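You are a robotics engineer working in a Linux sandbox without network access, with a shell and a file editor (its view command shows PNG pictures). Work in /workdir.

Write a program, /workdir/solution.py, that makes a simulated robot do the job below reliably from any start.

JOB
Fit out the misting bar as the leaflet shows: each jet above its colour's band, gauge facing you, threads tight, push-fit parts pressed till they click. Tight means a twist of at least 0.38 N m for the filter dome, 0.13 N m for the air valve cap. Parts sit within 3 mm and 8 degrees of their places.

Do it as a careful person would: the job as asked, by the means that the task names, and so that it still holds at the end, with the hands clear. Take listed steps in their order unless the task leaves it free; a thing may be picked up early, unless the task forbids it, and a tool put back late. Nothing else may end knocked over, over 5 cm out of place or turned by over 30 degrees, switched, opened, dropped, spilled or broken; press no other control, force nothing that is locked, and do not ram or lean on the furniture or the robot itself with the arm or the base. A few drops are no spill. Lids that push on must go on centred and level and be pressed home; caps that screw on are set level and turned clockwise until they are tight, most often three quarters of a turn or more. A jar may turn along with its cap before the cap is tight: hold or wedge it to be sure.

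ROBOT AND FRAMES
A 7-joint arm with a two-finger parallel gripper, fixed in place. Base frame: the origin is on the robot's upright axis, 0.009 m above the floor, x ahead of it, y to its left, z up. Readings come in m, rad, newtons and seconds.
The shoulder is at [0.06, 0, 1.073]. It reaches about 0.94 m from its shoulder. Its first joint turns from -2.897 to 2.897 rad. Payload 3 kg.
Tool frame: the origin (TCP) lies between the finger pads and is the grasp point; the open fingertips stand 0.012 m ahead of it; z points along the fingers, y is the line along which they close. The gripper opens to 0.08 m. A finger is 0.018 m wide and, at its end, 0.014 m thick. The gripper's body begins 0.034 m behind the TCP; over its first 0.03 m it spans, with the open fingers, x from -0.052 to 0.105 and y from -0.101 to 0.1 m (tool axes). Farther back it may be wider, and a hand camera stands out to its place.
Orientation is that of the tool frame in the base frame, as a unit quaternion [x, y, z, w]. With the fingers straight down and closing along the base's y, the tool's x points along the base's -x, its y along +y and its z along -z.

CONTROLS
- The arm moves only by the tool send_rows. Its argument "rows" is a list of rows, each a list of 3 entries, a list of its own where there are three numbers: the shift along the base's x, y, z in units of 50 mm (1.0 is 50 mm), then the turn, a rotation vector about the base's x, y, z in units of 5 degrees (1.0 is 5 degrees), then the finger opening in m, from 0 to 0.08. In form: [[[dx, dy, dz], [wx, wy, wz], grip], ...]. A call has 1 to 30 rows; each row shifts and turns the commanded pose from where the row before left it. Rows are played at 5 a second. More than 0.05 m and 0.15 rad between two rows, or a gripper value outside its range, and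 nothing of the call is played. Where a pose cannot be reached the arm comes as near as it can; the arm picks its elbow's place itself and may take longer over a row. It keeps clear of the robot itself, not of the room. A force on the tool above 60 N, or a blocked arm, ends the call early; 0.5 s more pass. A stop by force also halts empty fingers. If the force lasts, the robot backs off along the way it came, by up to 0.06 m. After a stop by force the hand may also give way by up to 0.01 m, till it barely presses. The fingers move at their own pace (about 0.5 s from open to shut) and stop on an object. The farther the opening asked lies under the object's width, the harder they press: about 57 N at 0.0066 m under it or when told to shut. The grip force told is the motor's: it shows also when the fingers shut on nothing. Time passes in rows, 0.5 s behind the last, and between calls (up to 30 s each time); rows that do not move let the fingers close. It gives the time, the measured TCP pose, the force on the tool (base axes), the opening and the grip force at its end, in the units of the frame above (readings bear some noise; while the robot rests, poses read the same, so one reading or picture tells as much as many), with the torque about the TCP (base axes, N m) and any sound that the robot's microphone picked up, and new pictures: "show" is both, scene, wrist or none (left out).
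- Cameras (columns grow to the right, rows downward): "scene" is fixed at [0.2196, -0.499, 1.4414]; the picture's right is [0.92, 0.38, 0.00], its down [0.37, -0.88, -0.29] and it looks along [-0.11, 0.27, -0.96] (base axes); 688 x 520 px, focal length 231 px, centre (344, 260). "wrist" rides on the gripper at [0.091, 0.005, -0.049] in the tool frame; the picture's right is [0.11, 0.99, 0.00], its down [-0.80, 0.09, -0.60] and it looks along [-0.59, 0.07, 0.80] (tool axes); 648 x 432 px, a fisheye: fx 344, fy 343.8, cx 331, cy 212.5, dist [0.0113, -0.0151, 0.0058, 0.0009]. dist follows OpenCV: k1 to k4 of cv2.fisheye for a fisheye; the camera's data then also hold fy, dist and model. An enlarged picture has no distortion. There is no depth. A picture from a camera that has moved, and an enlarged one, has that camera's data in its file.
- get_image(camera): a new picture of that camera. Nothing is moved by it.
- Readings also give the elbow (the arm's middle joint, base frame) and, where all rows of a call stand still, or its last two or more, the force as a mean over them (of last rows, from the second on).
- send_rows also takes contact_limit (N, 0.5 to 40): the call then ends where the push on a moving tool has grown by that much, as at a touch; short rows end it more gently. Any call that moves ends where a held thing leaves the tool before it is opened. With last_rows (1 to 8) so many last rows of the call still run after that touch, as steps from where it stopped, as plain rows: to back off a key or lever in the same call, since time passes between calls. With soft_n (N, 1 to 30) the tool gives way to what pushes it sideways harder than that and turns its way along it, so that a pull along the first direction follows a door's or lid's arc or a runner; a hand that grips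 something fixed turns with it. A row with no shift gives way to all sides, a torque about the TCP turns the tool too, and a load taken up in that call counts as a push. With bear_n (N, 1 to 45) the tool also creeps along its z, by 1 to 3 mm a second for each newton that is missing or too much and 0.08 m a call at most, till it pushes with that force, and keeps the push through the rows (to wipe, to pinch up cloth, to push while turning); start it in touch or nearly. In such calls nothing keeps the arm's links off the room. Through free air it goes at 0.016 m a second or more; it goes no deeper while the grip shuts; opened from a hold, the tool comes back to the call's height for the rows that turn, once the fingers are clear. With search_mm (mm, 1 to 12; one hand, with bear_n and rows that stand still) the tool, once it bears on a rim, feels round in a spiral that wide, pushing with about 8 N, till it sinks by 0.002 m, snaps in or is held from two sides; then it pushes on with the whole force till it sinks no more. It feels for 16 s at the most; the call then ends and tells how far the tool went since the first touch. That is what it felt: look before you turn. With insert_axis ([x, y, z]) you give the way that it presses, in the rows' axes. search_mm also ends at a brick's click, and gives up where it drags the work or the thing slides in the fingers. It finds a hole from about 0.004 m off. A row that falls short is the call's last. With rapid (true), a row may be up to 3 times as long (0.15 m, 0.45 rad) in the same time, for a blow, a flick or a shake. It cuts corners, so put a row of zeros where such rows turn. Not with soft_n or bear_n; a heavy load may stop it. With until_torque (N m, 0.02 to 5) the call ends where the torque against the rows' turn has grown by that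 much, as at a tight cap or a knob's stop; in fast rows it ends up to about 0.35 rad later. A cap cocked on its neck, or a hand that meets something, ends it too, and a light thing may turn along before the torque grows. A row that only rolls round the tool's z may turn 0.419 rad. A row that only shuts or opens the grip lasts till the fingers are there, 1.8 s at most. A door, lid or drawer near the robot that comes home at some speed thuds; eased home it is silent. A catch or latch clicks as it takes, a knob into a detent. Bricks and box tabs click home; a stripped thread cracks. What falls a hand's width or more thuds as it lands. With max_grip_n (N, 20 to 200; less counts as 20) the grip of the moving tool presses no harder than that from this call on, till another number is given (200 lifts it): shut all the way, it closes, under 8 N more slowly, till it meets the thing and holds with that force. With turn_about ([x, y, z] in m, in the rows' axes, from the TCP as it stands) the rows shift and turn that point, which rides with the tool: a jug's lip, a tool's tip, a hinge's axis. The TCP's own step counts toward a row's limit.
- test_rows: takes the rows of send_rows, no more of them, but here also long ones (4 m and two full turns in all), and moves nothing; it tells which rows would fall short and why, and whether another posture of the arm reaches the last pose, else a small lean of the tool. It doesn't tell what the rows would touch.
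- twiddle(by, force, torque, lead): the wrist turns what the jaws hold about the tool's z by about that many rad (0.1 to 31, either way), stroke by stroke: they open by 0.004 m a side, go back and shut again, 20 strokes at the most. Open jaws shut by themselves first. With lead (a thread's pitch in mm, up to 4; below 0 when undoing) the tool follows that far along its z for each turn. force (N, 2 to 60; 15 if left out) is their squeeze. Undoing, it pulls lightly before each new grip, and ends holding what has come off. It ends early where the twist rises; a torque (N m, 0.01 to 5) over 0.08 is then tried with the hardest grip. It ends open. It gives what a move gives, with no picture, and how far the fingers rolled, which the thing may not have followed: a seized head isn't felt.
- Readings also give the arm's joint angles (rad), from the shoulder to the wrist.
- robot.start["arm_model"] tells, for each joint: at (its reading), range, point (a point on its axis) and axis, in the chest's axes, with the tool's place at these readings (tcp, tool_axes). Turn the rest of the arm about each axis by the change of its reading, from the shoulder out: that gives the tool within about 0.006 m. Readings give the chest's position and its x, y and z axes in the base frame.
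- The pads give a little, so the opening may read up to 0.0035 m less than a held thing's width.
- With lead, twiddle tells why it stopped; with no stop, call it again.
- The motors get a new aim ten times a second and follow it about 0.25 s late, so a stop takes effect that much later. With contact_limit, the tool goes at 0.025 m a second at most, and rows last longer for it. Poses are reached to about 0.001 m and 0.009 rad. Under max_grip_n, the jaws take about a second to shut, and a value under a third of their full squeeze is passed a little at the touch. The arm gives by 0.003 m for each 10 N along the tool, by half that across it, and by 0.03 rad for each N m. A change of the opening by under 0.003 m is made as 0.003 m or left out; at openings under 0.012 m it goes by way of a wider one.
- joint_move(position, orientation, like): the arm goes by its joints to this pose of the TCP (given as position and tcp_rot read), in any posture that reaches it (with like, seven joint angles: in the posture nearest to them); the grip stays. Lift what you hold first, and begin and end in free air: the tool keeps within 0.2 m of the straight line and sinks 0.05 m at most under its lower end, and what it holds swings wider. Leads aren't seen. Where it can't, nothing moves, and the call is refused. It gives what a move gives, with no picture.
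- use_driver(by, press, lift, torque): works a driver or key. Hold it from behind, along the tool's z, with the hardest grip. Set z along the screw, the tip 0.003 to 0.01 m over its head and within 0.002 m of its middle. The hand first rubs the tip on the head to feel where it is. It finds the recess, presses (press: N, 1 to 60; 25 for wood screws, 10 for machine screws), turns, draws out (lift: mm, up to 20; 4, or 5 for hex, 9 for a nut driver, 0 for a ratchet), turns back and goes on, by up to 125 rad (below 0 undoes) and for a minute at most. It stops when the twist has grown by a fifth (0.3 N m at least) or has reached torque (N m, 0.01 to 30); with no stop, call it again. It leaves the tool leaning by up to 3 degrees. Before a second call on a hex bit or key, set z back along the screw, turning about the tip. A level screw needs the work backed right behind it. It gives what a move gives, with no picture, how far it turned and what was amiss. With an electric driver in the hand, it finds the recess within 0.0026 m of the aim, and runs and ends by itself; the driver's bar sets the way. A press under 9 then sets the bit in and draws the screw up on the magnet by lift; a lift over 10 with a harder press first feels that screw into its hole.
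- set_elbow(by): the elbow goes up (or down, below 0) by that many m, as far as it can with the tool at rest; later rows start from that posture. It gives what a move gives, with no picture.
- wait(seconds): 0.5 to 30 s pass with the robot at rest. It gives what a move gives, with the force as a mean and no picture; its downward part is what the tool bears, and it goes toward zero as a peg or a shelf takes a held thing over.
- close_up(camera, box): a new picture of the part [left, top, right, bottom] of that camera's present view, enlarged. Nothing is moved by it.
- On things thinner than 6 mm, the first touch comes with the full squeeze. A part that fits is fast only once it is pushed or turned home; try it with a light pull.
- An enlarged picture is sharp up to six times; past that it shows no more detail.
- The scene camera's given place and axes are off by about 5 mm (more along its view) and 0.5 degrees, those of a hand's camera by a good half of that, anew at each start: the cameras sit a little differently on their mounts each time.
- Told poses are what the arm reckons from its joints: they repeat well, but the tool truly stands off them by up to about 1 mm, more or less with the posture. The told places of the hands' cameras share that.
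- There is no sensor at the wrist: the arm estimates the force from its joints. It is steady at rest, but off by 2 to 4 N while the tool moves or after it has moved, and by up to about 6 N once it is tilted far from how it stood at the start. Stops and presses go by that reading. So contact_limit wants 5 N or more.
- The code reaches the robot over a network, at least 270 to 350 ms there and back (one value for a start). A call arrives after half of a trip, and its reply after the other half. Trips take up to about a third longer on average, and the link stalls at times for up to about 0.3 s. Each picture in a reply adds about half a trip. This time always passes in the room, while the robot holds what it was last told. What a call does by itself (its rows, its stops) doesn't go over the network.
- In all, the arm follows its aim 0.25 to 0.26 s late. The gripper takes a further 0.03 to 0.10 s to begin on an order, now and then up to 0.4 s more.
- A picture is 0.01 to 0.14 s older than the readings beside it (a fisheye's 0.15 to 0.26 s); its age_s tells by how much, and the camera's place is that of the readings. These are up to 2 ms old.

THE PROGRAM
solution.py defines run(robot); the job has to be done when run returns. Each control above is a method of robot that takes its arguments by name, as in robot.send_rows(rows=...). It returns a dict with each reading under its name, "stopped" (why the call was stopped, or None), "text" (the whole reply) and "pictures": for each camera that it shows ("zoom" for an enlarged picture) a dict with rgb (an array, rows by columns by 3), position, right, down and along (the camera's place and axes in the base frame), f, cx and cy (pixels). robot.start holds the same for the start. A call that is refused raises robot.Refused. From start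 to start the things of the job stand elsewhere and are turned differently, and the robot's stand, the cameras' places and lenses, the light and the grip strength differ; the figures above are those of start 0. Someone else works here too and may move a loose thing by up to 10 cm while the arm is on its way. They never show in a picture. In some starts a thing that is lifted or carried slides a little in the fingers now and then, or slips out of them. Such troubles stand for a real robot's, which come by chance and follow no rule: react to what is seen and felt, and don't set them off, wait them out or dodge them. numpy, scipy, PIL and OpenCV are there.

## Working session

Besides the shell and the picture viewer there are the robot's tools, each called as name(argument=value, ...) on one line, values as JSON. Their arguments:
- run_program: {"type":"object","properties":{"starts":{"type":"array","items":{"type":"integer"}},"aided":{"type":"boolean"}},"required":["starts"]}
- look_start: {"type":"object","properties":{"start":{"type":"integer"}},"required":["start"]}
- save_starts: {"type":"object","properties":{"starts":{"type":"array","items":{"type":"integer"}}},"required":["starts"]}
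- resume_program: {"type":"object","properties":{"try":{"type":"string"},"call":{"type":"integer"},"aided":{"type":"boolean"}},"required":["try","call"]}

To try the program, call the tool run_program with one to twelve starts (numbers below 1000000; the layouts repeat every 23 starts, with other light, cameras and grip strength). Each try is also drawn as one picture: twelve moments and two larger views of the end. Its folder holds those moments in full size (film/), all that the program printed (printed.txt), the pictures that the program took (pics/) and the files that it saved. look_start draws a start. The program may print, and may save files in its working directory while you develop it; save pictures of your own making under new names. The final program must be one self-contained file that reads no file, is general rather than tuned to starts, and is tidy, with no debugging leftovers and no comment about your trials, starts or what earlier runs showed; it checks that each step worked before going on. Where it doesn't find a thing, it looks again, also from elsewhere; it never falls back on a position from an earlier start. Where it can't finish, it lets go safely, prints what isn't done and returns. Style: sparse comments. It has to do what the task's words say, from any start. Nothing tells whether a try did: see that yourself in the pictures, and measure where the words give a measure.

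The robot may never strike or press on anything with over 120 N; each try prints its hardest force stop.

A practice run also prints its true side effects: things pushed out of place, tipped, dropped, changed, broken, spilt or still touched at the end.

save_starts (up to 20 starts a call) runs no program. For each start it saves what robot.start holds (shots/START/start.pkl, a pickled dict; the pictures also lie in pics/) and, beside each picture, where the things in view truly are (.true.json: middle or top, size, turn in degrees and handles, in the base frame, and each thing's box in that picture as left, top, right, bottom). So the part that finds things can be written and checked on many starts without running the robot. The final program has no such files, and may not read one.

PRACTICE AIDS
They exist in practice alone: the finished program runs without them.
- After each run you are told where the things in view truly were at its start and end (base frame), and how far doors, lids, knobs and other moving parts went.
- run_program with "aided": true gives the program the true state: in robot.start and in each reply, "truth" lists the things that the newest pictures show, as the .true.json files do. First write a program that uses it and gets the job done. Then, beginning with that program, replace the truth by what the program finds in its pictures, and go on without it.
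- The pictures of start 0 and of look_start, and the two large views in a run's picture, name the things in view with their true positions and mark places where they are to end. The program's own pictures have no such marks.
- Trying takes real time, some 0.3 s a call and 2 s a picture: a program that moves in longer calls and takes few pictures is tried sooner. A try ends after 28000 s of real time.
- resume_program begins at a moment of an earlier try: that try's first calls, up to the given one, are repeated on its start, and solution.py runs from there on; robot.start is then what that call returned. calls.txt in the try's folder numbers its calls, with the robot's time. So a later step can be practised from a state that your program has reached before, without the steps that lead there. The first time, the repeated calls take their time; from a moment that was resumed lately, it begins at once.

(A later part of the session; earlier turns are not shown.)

```bash
cd /workdir && wc -l src/*.py && cat src/i_job.py
```

```text
   86 src/a_geom.py
   99 src/b_lathe.py
  228 src/c_view.py
   83 src/d_models.py
   89 src/e_bar.py
  377 src/f_bench.py
  159 src/g_arm.py
  252 src/h_plan.py
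  391 src/i_job.py
 1764 total
# ---------------------------------------------------------------- the job

TILES = [(x, -0.17) for x in (0.42, 0.18, -0.06, -0.3)] + [(x, 0.03) for x in (-0.3, -0.06, 0.18, 0.42)]
ATTEMPTS = 6
TIGHT = {"cap": 0.35, "dome": 0.8}


class Job:
    def __init__(self, robot):
        self.arm = Arm(robot)
        self.bench = self.held = self.hold = None
        self.slots = []

    # ---- getting about

    def planner(self, *but):
        return Planner(self.arm, self.bench, self.bench.solids(*but))

    def travel(self, goal, opening=None):
        """Goes up, across and down, just high enough to pass over everything."""
        arm, relief = self.arm, self.planner().relief
        path = [arm.aim] + arm.between(arm.aim, goal)
        points = hand_points(round(max(arm.width, 0) / MM))
        if self.held:
            points = np.concatenate([points, self.hold(self.held.shape.points)])
        elif opening is not None:
            points = np.concatenate([points, hand_points(round(opening / MM))])
        level = max(pose.p[2] + relief.lift(pose(points), WIDE) for pose in path) + 0.018
        path = [pose.shifted(UP * max(level - pose.p[2], 0)) for pose in path]
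        if opening is not None:
            if level > arm.aim.p[2] + 0.012:
                arm.go(path[0])
            arm.opening = opening
        arm.go(path[0], *path, path[-1], goal, stride=0.018 if self.held else 0.035)

    def look_at(self, point, distance, radius, roll=0.0, pitch=-0.5):
        arm, planner = self.arm, self.planner()
        for pitch in np.arange(pitch, 0.8, 0.1):
            tool = arm.aimed_at(point, hand_down(arm.bearing(point) + roll, pitch), distance, 0.1)
            if planner.relief.hand_lift(tool, 0.08, WIDE) < -0.02 and planner.reaches(tool):
                self.travel(tool, 0.08)
                return [arm.close_up(point, radius)]
        return []

    # ---- finding things

    def spot(self):
        """Swings round until the bar is in sight, and returns roughly where it is."""
        arm, best = self.arm, (0.0, None)
        first = arm.bearing(arm.tool.p)
        for bearing in first + np.array([0, -0.7, 0.7, 1.4, -1.4]):
            goal = Pose(arm.shoulder * [1, 1, 0] + heading(bearing) * 0.55 + UP * (BENCH_HEIGHT + 0.38), hand_down(bearing, -0.15))
            arm.go(*arm.between(arm.aim, goal))
            best = max(best, spot_bar(arm.picture()), key=lambda b: b[0])
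            if best[0] > 0.3:
                break
        if best[1] is None:
            raise Setback("the misting bar is not in sight")
        goal = arm.aimed_at(best[1]([0.06, 0, 0.03]), hand_down(azimuth(best[1].R[:, 1]), -0.1), 0.36, 0.15)
        arm.go(*arm.between(arm.aim, goal))
        return spot_bar(arm.picture())[1] or best[1]

    def find_bar(self):
        """Measures the bar from several sides, which also tells how the camera sits on the hand."""
        arm = self.arm
        arm.grip(0)
        notch = arm.close_up(arm.tool(UP * 3 * MM), 0.018)
        arm.opening = 0.08
        rough = self.spot()
        sightings = [s for x in (-0.03, 0.16) for s in sight_ports(arm.close_up(rough([x, 0, 0.05]), 0.14), rough, 1.0, 0.026)]
        if len(sightings) < 4:
            raise Setback("the ports of the misting bar are not in sight")
        bar, scale, arm.mount, _ = solve_bar(sightings, rough)
        views = []
        for x, yaw, pitch, ahead in ((0.03, 0, -0.15, 0), (0.1, 1.3, 0, 0), (0.1, -1.3, 0, 0), (0.16, 0, 0.5, 0.35)):
            point = bar([x, 0, PORT_TOP * MM])
            tool = arm.aimed_at(point, hand_down(azimuth(bar.R[:, 1]) + yaw, pitch), 0.195, ahead)
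            tool.p[2] = max(tool.p[2], bar.p[2] + 0.15)
            if arm.solve(tool) is not None:
                arm.go(*arm.between(arm.aim, tool))
                views.append(arm.close_up(point, 0.06))
                sightings += sight_ports(views[-1], bar, scale, 0.02)
                bar, scale, arm.mount, _ = solve_bar(sightings, rough)
        notch.remount(arm.mount)
        bar, scale, arm.mount, misses = solve_bar(sightings + sight_notch(notch), rough)
        if (misses < MM).sum() < 8 or not views:
            raise Setback("the misting bar could not be measured")
        self.bench = Bench(bar, scale, views)
        self.slots = self.bench.slots()

    def tour(self, roll=0.0):
        return [view for x, y in TILES for view in self.look_at(self.bench.bar([x, y, 0]), 0.42, 0.2, roll)]

    def survey(self):
        bench, views = self.bench, self.tour()
        bench.map_top(views)
        bench.search(views)
        if not all(part.pose for part in bench.parts):
            bench.search(self.tour(0.8))
        bench.map_holders(views)

    def seek(self, part):
        """Looks for a part that is not where it was: there first, then all over the bench."""
        bench = self.bench
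        for roll in (0.0, -0.9, 0.9):
            if part.last is not None and not part.pose:
                bench.search(self.look_at(np.array([*part.last[:2], bench.level]), 0.33, 0.15, roll))
            if not part.pose:
                bench.search(self.tour(roll))
        if not part.pose:
            raise Setback(f"the {part.name} is not to be found")

    def sight(self, part, slot=None):
        """A close look at a part that should be about where it was left, or in that slot."""
        bench, pose = self.bench, part.pose
        seat = slot and Pose(slot.seat.p, swing(pose.axis, UP) @ pose.R)
        part.last = (seat or pose)(part.shape.middle)
        view = self.arm.close_up(part.last, part.shape.reach + 0.016)
        part.pose = (seat and bench.in_mouth(view, part, seat)) or bench.confirm(view, part, pose)
        if not part.pose:
            raise Setback(f"the {part.name} is not where it was expected")
        if part.kind == "gauge":
            bench.find_dial([view], part)

    # ---- handling

    def take(self, part, choose):
        """Grips the part as choose(planner) says, and returns the rest of what that says."""
        arm, looked = self.arm, False
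        for _ in range(4):
            plan = choose(self.planner(part))
            if not plan:
                raise Setback(f"there is no room to grip the {part.name}")
            grasp, rest = plan
            if looked and norm(rotvec(grasp.tool.R @ arm.tool.R.T)) < 0.35:
                break
            self.travel(grasp.tool.shifted(UP * (0.03 + 0.6 * part.shape.reach)), max(grasp.opening, 0.045))
            self.sight(part)
            looked = True
        self.close_on(grasp.tool, grasp.opening, grasp.width, part)
        hold = arm.tool.inv() * part.pose
        grip = hold(UP * HANDLING[part.kind].grip * self.bench.mm)
        if grasp.square:
            hold = hold.turned(swing(hold.axis, hold.axis * [1, 0, 1]), grip)
        self.held, self.hold, part.pose = part, hold.shifted(-EY * grip[1]), None
        if part.kind == "ring":  # it springs out of the fingers if it comes off its peg fast
            top = arm.aim.shifted(UP * 0.013)
            for _ in range(3):
                if not arm.move(top, stride=MM):
                    break
        arm.go(arm.aim.shifted(UP * 0.02), stride=0.006)
        return rest

    def close_on(self, tool, opening, width, part):
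        arm = self.arm
        arm.opening = opening
        arm.go(tool.shifted(UP * max(arm.aim.p[2] - tool.p[2] - 0.012, 0.01)))
        if arm.move(tool, stride=0.005, contact_limit=9) and arm.tool.p[2] > tool.p[2] + 2 * MM:
            raise Setback(f"the fingers met something on the way to the {part.name}")
        arm.grip(0, HANDLING[part.kind].force)
        if not 0.3 * width < arm.width < width + 0.008:
            raise Setback(f"the fingers did not get the {part.name}")
        if part.kind == "ring":  # off its peg it takes only a light grip, so the peg serves as a gauge for that
            width = arm.width
            arm.grip(width + 0.012)
            arm.grip(width + 0.55 * MM)

    def drag(self, part):
        """Slides a low part out of a corner with the fingertips on top of it; tells whether that was possible."""
        arm = self.arm
        for looked in (False, True):
            plan = part.pose(part.shape.points)[:, 2].max() < self.bench.level + 0.036 and self.planner(part).drag(part)
            if not plan:
                return False
            tool, shift = plan
            self.travel(tool.shifted(UP * 0.03), 0)
            if not looked:
                self.sight(part)
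        arm.move(tool.shifted(-UP * 5 * MM), stride=0.002, contact_limit=6)
        pressed = arm.aim.shifted(-UP * 2.5 * MM)
        arm.move(pressed)
        arm.move(pressed.shifted(shift), stride=0.003, contact_limit=14)
        part.pose = part.pose.shifted((arm.tool.p - tool.p) * [1, 1, 0])
        arm.go(arm.aim.shifted(UP * 0.045), stride=0.012)
        self.sight(part)
        return True

    def make_room(self, part, slot):
        """Frees a part that can't be gripped, by moving a neighbour or by sliding it."""
        near = [p for p in self.bench.parts if p.pose and p is not part and not p.fitted and p.kind != "ring"]
        for other in sorted(near, key=lambda p: norm(p.pose.p - part.pose.p))[:3]:
            if self.planner(part, other).ease(part) < np.inf and self.planner(other).ease(other) < np.inf:
                return self.move_away(other)
        if not self.drag(part):
            raise Setback(f"there is no room to grip the {part.name}")

    def move_away(self, part):
        slot, later = self.future(part)
        self.set_down(self.take(part, lambda planner: planner.detour(part, slot, later)))

    def check_hold(self):
        """Looks how the part sits in the fingers."""
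        arm, part = self.arm, self.held
        pose = arm.tool * self.hold
        view = arm.close_up(pose(part.shape.middle), part.shape.reach + 0.01)
        best = (0.0, None)
        for drop, tip in ((0, 0), (5 * MM, 0), (0, 0.25), (0, -0.25), (5 * MM, 0.25), (5 * MM, -0.25), (0, 0.6), (0, -0.6)):
            start = pose.turned(turn(arm.tool.R[:, 1] * tip), arm.tool(UP * PAD_NOTCH[2])).shifted(-UP * drop)
            loose = 0.08 if part.kind in ("gauge", "spreader", "ring") else 0.02
            found = fit([view], part.shape, start, [2 * MM, 0.5 * MM, 2 * MM, loose, 0.1, loose], (), (4 * MM,) + FINE, arm.tool.R)
            best = max(best, (self.bench.likeness(view, part, found, ())[0], found), key=lambda b: b[0])
            if best[0] > 0.7:
                break
        if best[0] < 0.4:
            raise Setback(f"the {part.name} is not seen in the fingers")
        self.hold = arm.tool.inv() * best[1]

    def let_go(self):
        arm = self.arm
        arm.grip(arm.width + 0.01)
        if self.held:
            self.held.pose, self.held = arm.tool * self.hold, None
        arm.go(arm.aim.shifted(UP * 0.045), stride=0.012)

    def set_down(self, rest):
        arm, part = self.arm, self.held
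        self.travel((rest * self.hold.inv()).shifted(UP * 0.015))
        arm.move(rest * self.hold.inv(), stride=0.003, contact_limit=7)
        self.let_go()
        part.pose = rest

    def sight_mouth(self, slot):
        """How far the mouth lies off its expected place, as the hand's camera has it now."""
        arm, (shape, pose) = self.arm, slot.host
        view = arm.close_up(slot.mouth - UP * 5 * MM, shape.radius + 0.012)
        others = [(s, p) for s, p in self.bench.solids() if norm(p.p - slot.mouth) < 0.1 and s is not shape]
        others.append((self.held.shape, arm.tool * self.hold))
        found = fit([view], shape, pose, [1.2 * MM, 1.2 * MM, 0.5 * MM, 1e-4, 1e-4, 1e-4], others, (3 * MM,) + FINE)
        return found.p - pose.p

    def insert(self, slot):
        """Carries the held part to its place and lowers it in; returns the lowest pose for the tool."""
        arm, part, planner = self.arm, self.held, self.planner()
        above = UP * (slot.depth + 0.007 + (50 * self.bench.mm if part.kind == "dome" else 0))
        nudges = [(0, 0), (0, 0), (1.5, 0), (-1.5, 0), (0, 1.5), (0, -1.5)]
        for _ in range(12):
            seat = planner.seating(slot, self.hold, arm.width)
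            if not seat or not nudges:
                break
            hover = seat.shifted(above) * self.hold.inv()
            if norm(rotvec(hover.R @ arm.tool.R.T)) < 0.4 and norm((hover.p - arm.tool.p)[:2]) < 0.02:
                arm.go(arm.aim.shifted(UP * max(hover.p[2] - arm.aim.p[2], 0)), hover, stride=0.01)
            else:
                self.travel(hover)
            self.check_hold()
            if angle((arm.tool * self.hold).axis, UP) > 0.12:
                continue
            along, across = nudges.pop(0)
            side = arm.tool.R[:, 1]
            seat = seat.shifted(self.sight_mouth(slot) + (along * np.cross(side, UP) + across * side) * MM)
            home = seat * self.hold.inv()
            short = self.stop_short(slot, home, planner)
            arm.go(home.shifted(above - UP * 3 * MM))
            arm.move(home.shifted(UP * short), stride=0.003, contact_limit=8)
            if arm.tool.p[2] < home.p[2] + max(slot.depth + (3 if part.kind == "dome" else -2.5) * MM, short + MM):
                return home.shifted(UP * short)
        raise Setback(f"the {part.name} does not go into its place")

    def stop_short(self, slot, home, planner):
        if HANDLING[slot.kind].fixing == "loose":
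            return max(planner.relief.hand_lift(home, self.arm.width + 2 * MM, SNUG) + MM, 0)
        return 3 * MM if slot.kind == "gauge" else 0

    def press(self, lowest, done):
        """Presses the held part down, harder each time, till done() holds."""
        for force in (16, 28, 40):
            if not done():
                self.arm.move(lowest.shifted(-UP * force * 0.8 * MM), stride=0.003, contact_limit=force)
        return done()

    def screw(self, part, slot):
        arm = self.arm
        grip, bearing = part.pose.p + UP * (HANDLING[part.kind].grip * self.bench.mm + PAD_NOTCH[2]), arm.bearing(slot.mouth)
        leans = (Pose(grip, hand_down(bearing, pitch)) for pitch in np.arange(0, 0.2, 0.01))
        tool = next((tool for tool in leans if arm.solve(tool.shifted(heading(bearing) * 4 * MM)) is not None), None)
        if not tool:
            raise Setback(f"the {part.name} is too far off to be turned")
        width = 2 * part.shape.radius
        self.travel(tool.shifted(UP * 0.05), width + 0.014)
        self.close_on(tool, width + 0.014, width, part)
        tight = False
        for _ in range(2):
            tight = tight or "torque" in (arm.twiddle(by=20, force=35, lead=2.5, torque=TIGHT[part.kind]) or "")
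        self.let_go()
        return tight

    def on_seat(self, part, slot):
        """How far the part stands above its seat, or None if it is not in the mouth."""
        off = part.pose.p - slot.seat.p
        if norm(off[:2]) < 4 * MM and off[2] < slot.depth and part.pose.axis[2] > 0.98:
            return off[2]
        return None

    def advance(self, part, slot):
        """Takes the part one step toward its place."""
        arm, fixing = self.arm, HANDLING[part.kind].fixing
        if not part.pose:
            self.seek(part)
        if fixing == "thread" and self.on_seat(part, slot) is not None:
            fast = self.screw(part, slot)
        elif self.planner(part).ease(part) == np.inf:
            return self.make_room(part, slot)
        else:
            rest = self.take(part, lambda planner: planner.next_move(part, slot))
            if rest:
                return self.set_down(rest)
            arm.clicked = False
            lowest = self.insert(slot)
            facing = part.kind != "gauge" or angle((lowest * self.hold).R[:, 1], slot.seat.R[:, 1]) < 0.06
            if part.kind == "cartridge":
                self.press(lowest, lambda: arm.tool.p[2] < lowest.p[2] + 1.2 * MM)
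            fast = fixing == "loose" or (fixing == "click" and facing and self.press(lowest, lambda: arm.clicked))
            self.let_go()
        self.sight(part, slot)
        if fast and part.kind == "gauge":
            self.bench.find_dial(self.look_at(part.pose(GAUGE_CENTRE * MM), 0.22, 0.05, pitch=0.1), part)
            fast = angle(part.pose.R[:, 1], slot.seat.R[:, 1]) < np.radians(6)
        height = self.on_seat(part, slot)
        part.fitted = fast and height is not None and height < 2.5 * MM

    def recover(self):
        """Gets the hand free and empty again after a setback."""
        arm, part = self.arm, self.held
        if part:
            arm.move(arm.aim.shifted(UP * 0.03), stride=0.008)
            part.last = arm.tool.p
            try:
                self.check_hold()
                planner = self.planner()
                rests = planner.rests(part, arm.tool * self.hold, arm.tool, arm.width)
                return self.set_down(next(rest for rest in rests if planner.reaches(rest * self.hold.inv())))
            except (Setback, StopIteration):
                self.held = None
        self.let_go()

    def future(self, part):
        """The part's slot, and a planner for the time when the slots before that are filled."""
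        index = max(i for i, slot in enumerate(self.slots) if slot.name == part.name)
        earlier = self.slots[:index]
        gone = [p for p in self.bench.parts if p.name != part.name and any(slot.name == p.name for slot in earlier)]
        seated = [(self.bench.shapes[slot.kind], slot.seat) for slot in earlier]
        return self.slots[index], Planner(self.arm, self.bench, self.bench.solids(part, *gone) + seated)

    def move_out(self, turn_of):
        """Moves out the parts that would be boxed in by the time of their turn."""
        for part in self.bench.parts:
            if part.fitted or not part.pose or part.name == turn_of.name or part.pose is part.safe_at:
                continue
            then = self.future(part)[1].ease(part)
            if then < 1.2:
                part.safe_at = part.pose
                continue
            if then == np.inf and self.planner(part).ease(part) == np.inf:
                self.attempt(lambda: self.drag(part))
            if part.pose and self.planner(part).ease(part) < then - 0.4:
                self.attempt(lambda: self.move_away(part))

    def attempt(self, step):
        try:
            step()
        except Setback as setback:
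            print(setback)
            self.recover()

    def fill(self, slot):
        self.move_out(slot)
        for _ in range(ATTEMPTS):
            spare = [part for part in self.bench.parts if part.name == slot.name and not part.fitted]
            part = min(spare, key=lambda p: self.planner(p).ease(p) + norm(p.pose.p - slot.seat.p) if p.pose and spare[1:] else 0)
            self.attempt(lambda: self.advance(part, slot))
            if part.fitted:
                return True
        return False


def run(robot):
    job = Job(robot)
    job.find_bar()
    job.survey()
    for slot in job.slots:
        job.fill(slot)
```

```bash
cd /workdir && cat src/g_arm.py src/h_plan.py
```

```text
# ---------------------------------------------------------------- the arm

FINGERS_DOWN = np.diag([-1.0, 1.0, -1.0])


class Setback(Exception):
    """A step did not work out; it may be tried again."""


def hand_down(yaw, pitch=0.0):
    """Fingers down with the camera looking along yaw; a positive pitch swings the fingers that way too."""
    return turn(UP * yaw) @ turn(-EY * pitch) @ FINGERS_DOWN


class Arm:
    def __init__(self, robot):
        self.robot = robot
        start, model = robot.start, robot.start["arm_model"]
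        chest = Pose(start["chest position"], np.array(start["chest axes"]).T)
        self.rest = np.array(model["at"])
        self.limits = np.array(model["range"])
        self.pivots, self.axes = chest(model["point"]), unit(np.array(model["axis"]) @ chest.R.T)
        self.rest_tool = chest * Pose(model["tcp"], np.array(model["tool_axes"]).T)
        self.shoulder = self.pivots[0]
        self.clicked = False
        self.note(start)
        self.aim, self.opening = self.tool, min(self.width, 0.08)
        self.mount = np.zeros(6)
        self.lens = robot.get_image(camera="wrist")["pictures"]["wrist"]
        self.eye = self.tool.inv() * View(self.lens).told

    def note(self, reply):
        self.reply = reply
        self.tool = Pose(reply["position"], Rotation.from_quat(reply["tcp_rot"]).as_matrix())
        self.joints = np.array(reply["joint angles"])
        self.force, self.torque = np.array(reply["ft_force"]), np.array(reply["torque"])
        self.width = reply["gripper_width"]
        self.clicked |= any(sound in str(reply.get("heard")) for sound in ("snap", "click"))
        return reply

    def bearing(self, point):
        return azimuth(point - self.shoulder)

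    def split(self, pose):
        """A tool pose's roll from the arm's own direction, and its tilt as a rotation vector in the arm's axes."""
        R = turn(-UP * self.bearing(pose.p)) @ pose.R
        tilt = swing(-UP, R[:, 2])
        middle = -self.limits[6].mean()
        return wrap(azimuth(-(tilt.T @ R)[:, 0]) - middle) + middle, rotvec(tilt)

    def between(self, a, b):
        """Poses from a to b, turning the way round that the wrist allows."""
        (roll_a, tilt_a), (roll_b, tilt_b) = self.split(a), self.split(b)
        sweep = abs(roll_b - roll_a) + norm(tilt_b - tilt_a) + abs(wrap(self.bearing(b.p) - self.bearing(a.p)))
        count = int(max(norm(b.p - a.p) / 0.03, sweep / 0.14)) + 1
        poses = []
        for u in np.arange(1, count + 1) / count:
            p = a.p + u * (b.p - a.p)
            poses.append(Pose(p, turn(UP * self.bearing(p)) @ turn(tilt_a + u * (tilt_b - tilt_a))
                              @ hand_down(roll_a + u * (roll_b - roll_a))))
        return poses

    def forward(self, q):
        link, pivots, axes = Pose(), [], []
        for pivot, axis, change in zip(self.pivots, self.axes, q - self.rest):
            pivots.append(link(pivot))
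            axes.append(link.R @ axis)
            R = turn(axis * change)
            link = link * Pose(pivot - R @ pivot, R)
        return link * self.rest_tool, np.array(pivots), np.array(axes)

    def solve(self, pose):
        """Joint angles for a tool pose with the elbow up and some room to every limit, or None."""
        wrist, shoulder = self.rest_tool.local(self.pivots[5]), pose.local(self.shoulder)
        links = np.linalg.norm(np.diff(self.pivots[[1, 3, 5]], axis=0), axis=1)
        if np.hypot(norm(shoulder[:2]) - norm(wrist[:2]), shoulder[2] - wrist[2]) > links.sum() - 3 * MM:
            return None
        q = np.array([self.bearing(pose.p), 0.6, 0, 1.7, 0, 0.85, -self.split(pose)[0]])
        low, high = self.limits[:, 0] + 0.1, self.limits[:, 1] - 0.1
        low[3] = 0.55
        weight = np.array([1, 1, 0.35, 1, 0.7, 1, 1])
        for _ in range(30):
            q = np.clip(q, low, high)
            tool, pivots, axes = self.forward(q)
            error = np.concatenate([pose.p - tool.p, 0.3 * rotvec(pose.R @ tool.R.T)])
            if norm(error) < 0.5 * MM:
                return q
            J = np.vstack([np.cross(axes, tool.p - pivots).T, 0.3 * axes.T])
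            free = weight
            for _ in range(2):
                step = free ** 2 * (J.T @ np.linalg.solve(J * free ** 2 @ J.T + 1e-5 * np.eye(6), error))
                free = np.where((q + step < low) & (q <= low) | (q + step > high) & (q >= high), 0, free)
            q = q + step * min(1, 0.5 / np.abs(step).max())
        return None

    def rows(self, poses, stride, spin=0.14):
        rows, last = [], self.aim
        for pose in poses:
            shift, swivel = pose.p - last.p, rotvec(pose.R @ last.R.T)
            count = int(max(norm(shift) / stride, norm(swivel) / spin) * 0.999) + 1
            rows += [[(shift / count / 0.05).tolist(), (np.degrees(swivel) / count / 5).tolist(), self.opening]] * count
            last = pose
        return rows

    def move(self, *poses, stride=0.035, spin=0.14, settle=1, **options):
        """Goes through the poses; returns why it was stopped on the way, or None."""
        rows = self.rows(poses + poses[-1:] * settle, stride, spin)
        for i in range(0, len(rows), 30):
            stopped = self.note(self.robot.send_rows(rows=rows[i:i + 30], **options))["stopped"]
            if stopped or "bear_n" in options:
                self.aim = self.tool
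                return stopped
        self.aim = poses[-1]
        return None

    def go(self, *poses, stride=0.035):
        """Moves through free air."""
        far = norm(poses[-1].p - self.tool.p) > 8 * MM
        stopped = self.move(*poses, stride=stride, settle=2)
        miss, twist = self.tool.p - self.aim.p, rotvec(self.tool.R @ self.aim.R.T)
        if far:
            share = 1.0 if norm(miss) > MM else 0.4
            self.aim = Pose(self.aim.p + share * miss, turn(twist * (1.0 if norm(twist) > 0.012 else 0.4)) @ self.aim.R)
        if stopped or norm(miss) > 0.015 or norm(twist) > 0.1:
            raise Setback(f"the arm did not get through ({stopped or 'out of reach'})")

    def grip(self, opening, force=200):
        self.opening = float(np.clip(opening, 0, 0.08))
        self.move(self.aim, max_grip_n=force)
        return self.width

    def twiddle(self, **how):
        stopped = self.note(self.robot.twiddle(**how))["stopped"]
        self.aim, self.opening = self.tool, min(self.width, 0.08)
        return stopped

    def camera(self, tool=None):
        """The hand camera as it would stand with the tool at that pose."""
        view = View(self.lens, tool or self.tool, opening=self.width)
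        view.told = view.tool * self.eye
        view.remount(self.mount)
        return view

    def aimed_at(self, point, R, distance, ahead=0.0):
        """The tool pose that has the point in the middle of the picture, or that angle further from the fingers."""
        eye = self.camera(Pose(R=R)).cam
        return Pose(point - eye.p - distance * turn(R[:, 1] * ahead) @ eye.axis, R)

    def picture(self):
        return View(self.robot.get_image(camera="wrist")["pictures"]["wrist"], self.tool, self.mount, self.width)

    def close_up(self, point, radius):
        view = self.camera()
        half = np.clip(np.arctan(radius / norm(point - view.cam.p)) * view.f[0], 50, view.size[1] / 2)
        middle = np.clip(view.project(point), half, view.size - half)
        box = [int(round(x)) for x in (*(middle - half), *(middle + half))]
        return View(self.robot.close_up(camera="wrist", box=box)["pictures"]["zoom"], self.tool, self.mount, self.width)


# ---------------------------------------------------------------- planning

SNUG, ROOMY, WIDE = 2, 6, 14
MOST_LEAN = np.radians(54)
FULL_REACH = 0.94
FINGER_PLAY = {SNUG: 3.5 * MM, ROOMY: 8 * MM, WIDE: 8 * MM}


@lru_cache(maxsize=256)
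def hand_points(opening, first_box=0):
    """Points on the hand (opening in mm), with a margin round all but the fingers."""
    points = []
    for i, (low, high) in list(enumerate(hand_boxes(opening * MM)))[first_box:]:
        margin, step = (0, 3.5 * MM) if i < 6 else (3 * MM, 8 * MM) if i < 12 else (3 * MM, 14 * MM)
        low, high = low - margin, high + margin
        grid = np.stack(np.meshgrid(*[np.linspace(a, b, int((b - a) / step) + 2) for a, b in zip(low, high)]), -1)
        points.append(grid[(np.isclose(grid, low) | np.isclose(grid, high)).any(-1)])
    return np.concatenate(points)


class Relief:
    """The heights of things over the bench, in cells of a millimetre, widened by each of the margins."""
    CORNER, SIZE = np.array([-0.65, -0.5, 0]), (1000, 1400)
    BALL = unit(np.random.default_rng(0).normal(size=(400, 3)))

    def __init__(self, bench, solids):
        self.frame = bench.bar * Pose(self.CORNER)
        heights = np.zeros(self.SIZE, np.float32)
        for frame, (low, high) in bench.slabs():
            corners = [low, [high[0], low[1], 0], high, [low[0], high[1], 0]]
            cv2.fillConvexPoly(heights, np.int32(self.cells(frame(corners))[::-1]).T.copy(), high[2])
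        points = np.concatenate([pose(shape.skin) for shape, pose in solids] + [bench.leaflet_face(2 * MM)])
        np.maximum.at(heights, self.cells(points), np.float32(points[:, 2] - bench.level))
        self.maps = {0: heights}
        for margin in range(1, WIDE + 1):
            heights = cv2.dilate(heights, cv2.getStructuringElement((cv2.MORPH_CROSS, cv2.MORPH_RECT)[margin % 2], (3, 3)))
            if margin in (SNUG, ROOMY, WIDE):
                self.maps[margin] = heights

    def cells(self, points):
        x, y, _ = np.round(self.frame.local(points) / MM).astype(int).T
        return np.clip(y, 0, self.SIZE[0] - 1), np.clip(x, 0, self.SIZE[1] - 1)

    def lift(self, points, margin):
        """How far the points must rise to be clear; below 0, the room left under them."""
        return float((self.maps[margin][self.cells(points)] + self.frame.p[2] - points[:, 2]).max())

    def hand_lift(self, tool, opening, margin, tips=True):
        return self.lift(tool(hand_points(round(opening / MM), 0 if tips else 2)), margin)

    def arm_lift(self, pivots, axes):
        wrist, elbow = pivots[5], pivots[3]
        middles = [wrist + side * axes[5] + share * (elbow - wrist) for side in (-0.005, 0.04, 0.08) for share in (0, 0.25, 0.5)]
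        return self.lift(np.concatenate([middle + 0.056 * self.BALL for middle in middles]), ROOMY)


Grasp = namedtuple("Grasp", "cost tool opening width square")


class Planner:
    """Chooses how to take a part and how to set it down, among the given solids."""

    def __init__(self, arm, bench, solids):
        self.arm, self.bench, self.relief = arm, bench, Relief(bench, solids)

    def reaches(self, tool):
        q = self.arm.solve(tool)
        return q is not None and self.relief.arm_lift(*self.arm.forward(q)[1:]) < 0

    def strain(self, tool):
        """Prefers the fingers upright or leaning outward, with the camera on the arm's side."""
        roll, tilt = self.arm.split(tool)
        return 0.12 * abs(roll) + 0.6 * abs(tilt[0]) + max(tilt[1], -0.3 * tilt[1])

    def approaches(self, part, pose):
        """Hand rotations for a grasp: cost, rotation, and whether the fingers close square to the part's axis."""
        axis, pitches = pose.axis, np.radians([0, -8, 8, -16, 16, -24, 24, -31, 31, -35, -40, -45, 45])
        if abs(axis[2]) > 0.7:
            lean = swing(UP * np.sign(axis[2]), axis)
            count = 4 if part.kind == "gauge" else 24
            first = azimuth(pose.R[:, 0] if part.kind == "gauge" else self.bench.bar.R[:, 0])
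            ways = [(abs(pitch), lean @ hand_down(first + k * 2 * np.pi / count, pitch), True)
                    for k in range(count) for pitch in pitches]
            return ways + [(-0.5, R, False) for cost, R, _ in ways if part.kind == "ring" and cost == 0]
        ways = []
        for k, pitch, roll in product(range(24), pitches, (0, -0.15, 0.15, -0.33, 0.33, -0.5, 0.5)):
            yaw, square = k * np.pi / 12, k % 12 == 0
            R = hand_down(azimuth(axis) + yaw, pitch)
            if square and (roll == 0 or part.kind != "gauge"):
                ways.append((2.5 * abs(roll), turn(axis * roll) @ R, True))
            elif abs(roll) < 0.2 and part.kind not in ("dome", "cartridge", "riser"):
                cost = 0.5 + abs(np.sin(2 * yaw)) + (part.kind != "jet") * abs(np.sin(yaw)) + 4 * abs(roll)
                ways.append((cost, turn(heading(azimuth(axis) + yaw) * roll) @ R, False))
        return ways

    def grasp(self, part, pose, cost, R, square, margins):
        """The grasp with the hand turned like R, shifted a little if that makes room for it, or None."""
        handling, mm = HANDLING[part.kind], self.bench.mm
        by_faces = part.kind == "gauge" and abs(R[:, 1] @ pose.R[:, 1]) > 0.7
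        by_wall = part.kind == "ring" and not square
        grip = pose(UP * (handling.grip + 8 * by_faces) * mm)
        if self.relief.hand_lift(Pose(grip, R), 2 * part.shape.radius, margins[-1]) > 0.03:
            return None
        stretch = heading(self.arm.bearing(grip)) * 5 * MM * (norm(grip - self.arm.shoulder) > FULL_REACH - 0.02)
        shifts = [EY * RING_WALL * mm, -EY * RING_WALL * mm] if by_wall else [0 * EX, 5.5 * MM * EX, -5.5 * MM * EX]
        for margin, shift in product(margins, shifts):
            tool = Pose(grip - stretch - R @ (shift + UP * PAD_NOTCH[2]), R)
            x, y, z = tool.local(pose(part.shape.points)).T
            y = y[(np.abs(x) < 0.011) & (z < 0.011) & (np.abs(y) < (0.012 if by_wall else 1))]
            width = np.ptp(y)
            if not square:
                tool = tool.shifted(R[:, 1] * (y.min() + width / 2))
            opening = min(width + 2 * FINGER_PLAY[margin], 0.08)
            lift = max(self.relief.hand_lift(tool, w, margin) for w in (opening, width))
            lift = max(lift + (-0.8 if by_wall else 1.2) * MM, 0)
            tool = tool.shifted(UP * lift)
            x, _, z = tool.local(grip) - UP * PAD_NOTCH[2]
            if abs(x) < 6 * MM and z < (9 if by_wall else handling.leeway) * MM:
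                return Grasp(cost + 30 * lift + 100 * abs(shift[0]) + (margin == SNUG), tool, opening, width, square)
        return None

    def grasps(self, part, pose, margins=(ROOMY, SNUG), toll=lambda R, square: 0):
        """The grasps that the arm can make, the best first; toll adds to their cost."""
        middle = pose(part.shape.middle)
        ways = [(cost + toll(R, square), R, square) for cost, R, square in self.approaches(part, pose)]
        queue = [(cost + self.strain(Pose(middle, R)), i, R, square) for i, (cost, R, square) in enumerate(ways) if cost < np.inf]
        heapify(queue)
        while queue:
            cost, i, *way = heappop(queue)
            if len(way) == 1:
                if self.reaches(way[0].tool):
                    yield way[0]
            elif grasp := self.grasp(part, pose, cost, *way, margins):
                heappush(queue, (grasp.cost, i, grasp))

    def ease(self, part):
        return next((grasp.cost for grasp in self.grasps(part, part.pose)), np.inf)

    def seating(self, slot, hold, width):
        """The best turn of the held part on its seat, as its pose there, or None."""
        def cost(yaw, margin):
            off_face = 0.3 * abs(yaw) + 5 * (yaw != 0)
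            return self.strain(seats[yaw] * hold.inv()) + 0.5 * (margin == SNUG) + off_face * (slot.kind == "gauge")

        seats = {yaw: Pose(slot.seat.p, turn(UP * yaw) @ slot.seat.R) for yaw in np.arange(-12, 12) * np.pi / 12}
        drop = {"float": slot.depth / 2, "ring": slot.depth}.get(slot.kind, 0)
        for yaw, margin in sorted(product(seats, (ROOMY, SNUG)), key=lambda way: cost(*way)):
            tool = seats[yaw] * hold.inv()
            hover = tool.shifted(UP * 0.05 + heading(self.arm.bearing(tool.p)) * 0.004)
            if (self.relief.hand_lift(tool, min(width + 0.012, 0.08), margin, tips=False) < drop
                    and self.reaches(tool) and self.reaches(hover)):
                return seats[yaw]
        return None

    def direct(self, part, pose, slot, margins=(ROOMY, SNUG)):
        """A grasp with which the part can go straight onto its seat, or None."""
        def toll(R, square):
            lean = angle(-R[:, 2], pose.axis) if square else np.inf
            return lean if lean < MOST_LEAN else np.inf

        failed = []
        for grasp in self.grasps(part, pose, margins, toll):
            hold = grasp.tool.inv() * pose
            if all(angle(hold.axis, axis) > 0.05 for axis in failed):
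                if self.seating(slot, hold, grasp.width):
                    return grasp
                failed.append(hold.axis)
        return None

    def free_spots(self, part, near):
        """Bare places on the bench, the roomy and near ones first."""
        bench, relief = self.bench, self.relief
        room = cv2.distanceTransform(np.uint8(relief.maps[SNUG] < MM), cv2.DIST_L2, 5) * MM
        spots = bench.bar([[x, y, 0] for x in np.arange(-0.36, 0.48, 0.015) for y in np.arange(bench.front + 0.06, 0, 0.015)])
        room = room[relief.cells(spots)]
        cost = (np.linalg.norm(spots - near, axis=1) - 6 * np.minimum(room, part.shape.reach + 0.04)
                + 2 * np.maximum(np.abs(np.linalg.norm((spots - self.arm.shoulder)[:, :2], axis=1) - 0.6) - 0.08, 0))
        chosen = []
        for i in np.argsort(cost):
            if room[i] > part.shape.reach + 0.008 and all(norm(spots[i] - spot) > 0.04 for spot in chosen):
                chosen.append(spots[i])
        return chosen[:16]

    def rests(self, part, pose, tool, width):
        """Poses in which the part, held like that, can be set down on the bench."""
        hold, axis = tool.inv() * pose, pose.axis
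        if part.kind == "ring" or (axis[2] > 0.7 and part.kind not in ("riser", "jet", "gauge")):
            axes = [UP * np.sign(axis[2])]
        else:
            sides = [azimuth(axis)] if abs(axis[2]) <= 0.7 else [azimuth(tool.R[:, 0]) + half for half in (0, np.pi)]
            axes = [unit(heading(side) + UP * LYING_PITCH.get(part.kind, 0)) for side in sides]
        turns = [swing(axis, new) @ pose.R for new in axes]
        if abs(axes[0][2]) < 0.7 and part.kind != "gauge":  # a lying part may be rolled till the fingers are level
            turns = [min((R @ turn(UP * roll) for roll in np.arange(-10, 11) * 0.06),
                         key=lambda R: abs((R @ hold.R.T)[2, 1]) + 0.2 * (R @ hold.R.T)[2, 2]) for R in turns]
        turns = [turn(UP * k * np.pi / 6) @ R for R in turns for k in range(12)]
        turns = [R for R in turns if part.kind != "gauge" or abs(R[2, 1]) > 0.9]
        for spot in self.free_spots(part, pose.p):
            rests = [Pose(spot - (R @ part.shape.middle) * [1, 1, 0] - UP * (part.shape.points @ R[2]).min(), R) for R in turns]
            for rest in sorted(rests, key=lambda rest: self.strain(rest * hold.inv())):
                if self.relief.hand_lift(rest * hold.inv(), min(width + 0.012, 0.08), ROOMY) < 2 * MM:
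                    yield rest

    def detour(self, part, slot, later=None):
        """A grasp, and a pose to set the part down in from which it is easier to fit, or None."""
        later, flip = later or self, part.pose.axis[2] < -0.7
        grasps = self.grasps(part, part.pose, toll=lambda R, square: np.inf if flip and R[2, 2] < -0.8 else 0)
        for grasp, margin in ((grasp, margin) for grasp in islice(grasps, 5) for margin in (WIDE, SNUG)):
            hold = grasp.tool.inv() * part.pose
            for rest in islice(self.rests(part, part.pose, grasp.tool, grasp.width), 80):
                askew = (rest.turned(turn(UP * yaw), rest(part.shape.middle)) for yaw in (-0.2, 0.2))
                if self.reaches(rest * hold.inv()) and (flip or all(later.direct(part, p, slot, (margin,)) for p in askew)):
                    return grasp, rest
        return None

    def drag(self, part):
        """For a part that can't be gripped: the shut fingertips' pose on top of it and a shift to more room, or None."""
        relief, pose = self.relief, part.pose
        points, middle = pose(part.shape.points), pose(part.shape.middle)
        floor = self.bench.support(middle)
        room = cv2.distanceTransform(np.uint8(relief.maps[SNUG] < floor - self.bench.level + 4 * MM), cv2.DIST_L2, 5) * MM

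        def snags(shift):
            return np.sum(relief.maps[0][relief.cells(points + shift)] + self.bench.level > points[:, 2] + 2 * MM)

        def gain(shift):
            before, after = np.minimum(room[relief.cells(np.array([middle, middle + shift]))], 0.045)
            rolling = norm(np.cross(shift, pose.axis)) * (abs(pose.axis[2]) < 0.7 and part.kind != "gauge")
            return after - before - 0.1 * norm(shift) - 2 * max(rolling - 0.01, 0)

        shifts = [heading(k * np.pi / 12) * length for k in range(24) for length in (0.008, 0.013, 0.02, 0.03, 0.045)]
        top = np.array([*middle[:2], points[:, 2].max()])
        tools = []
        for k, (pitch, roll) in product(range(24), [(0, 0)] + [t for a in (0.15, -0.15, 0.3, -0.3) for t in ((a, 0), (0, a))]):
            R = hand_down(k * np.pi / 12, pitch) @ turn(EX * roll)
            tips = product([7 * np.sign(pitch)] if pitch else (0, 4, -4, 7, -7), [11 * np.sign(roll)] if roll else (0, 7, -7))
            tools += [Pose(top - R @ [x, y, 12] * MM, R) for x, y in tips]
        tools.sort(key=lambda tool: self.strain(tool) + 100 * norm((tool.p - top)[:2]) + 5 * norm(tool.axis[:2]))
        tools = list(islice((tool for tool in tools if relief.hand_lift(tool, 0, SNUG) < -2 * MM and self.reaches(tool)), 60))
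        for shift in sorted(shifts, key=gain, reverse=True):
            if (gain(shift) > 2 * MM and self.bench.support(middle + shift + unit(shift) * 4 * MM) == floor
                    and max(snags(shift * u) for u in (0.25, 0.5, 0.75, 1)) <= snags(0) + 2):
                for tool in tools:
                    if all(relief.hand_lift(tool.shifted(shift * u), 0, SNUG) < -2 * MM for u in (0.3, 0.6, 1)):
                        return tool, shift
        return None

    def next_move(self, part, slot):
        grasp = self.direct(part, part.pose, slot)
        return (grasp, None) if grasp else self.detour(part, slot)
```

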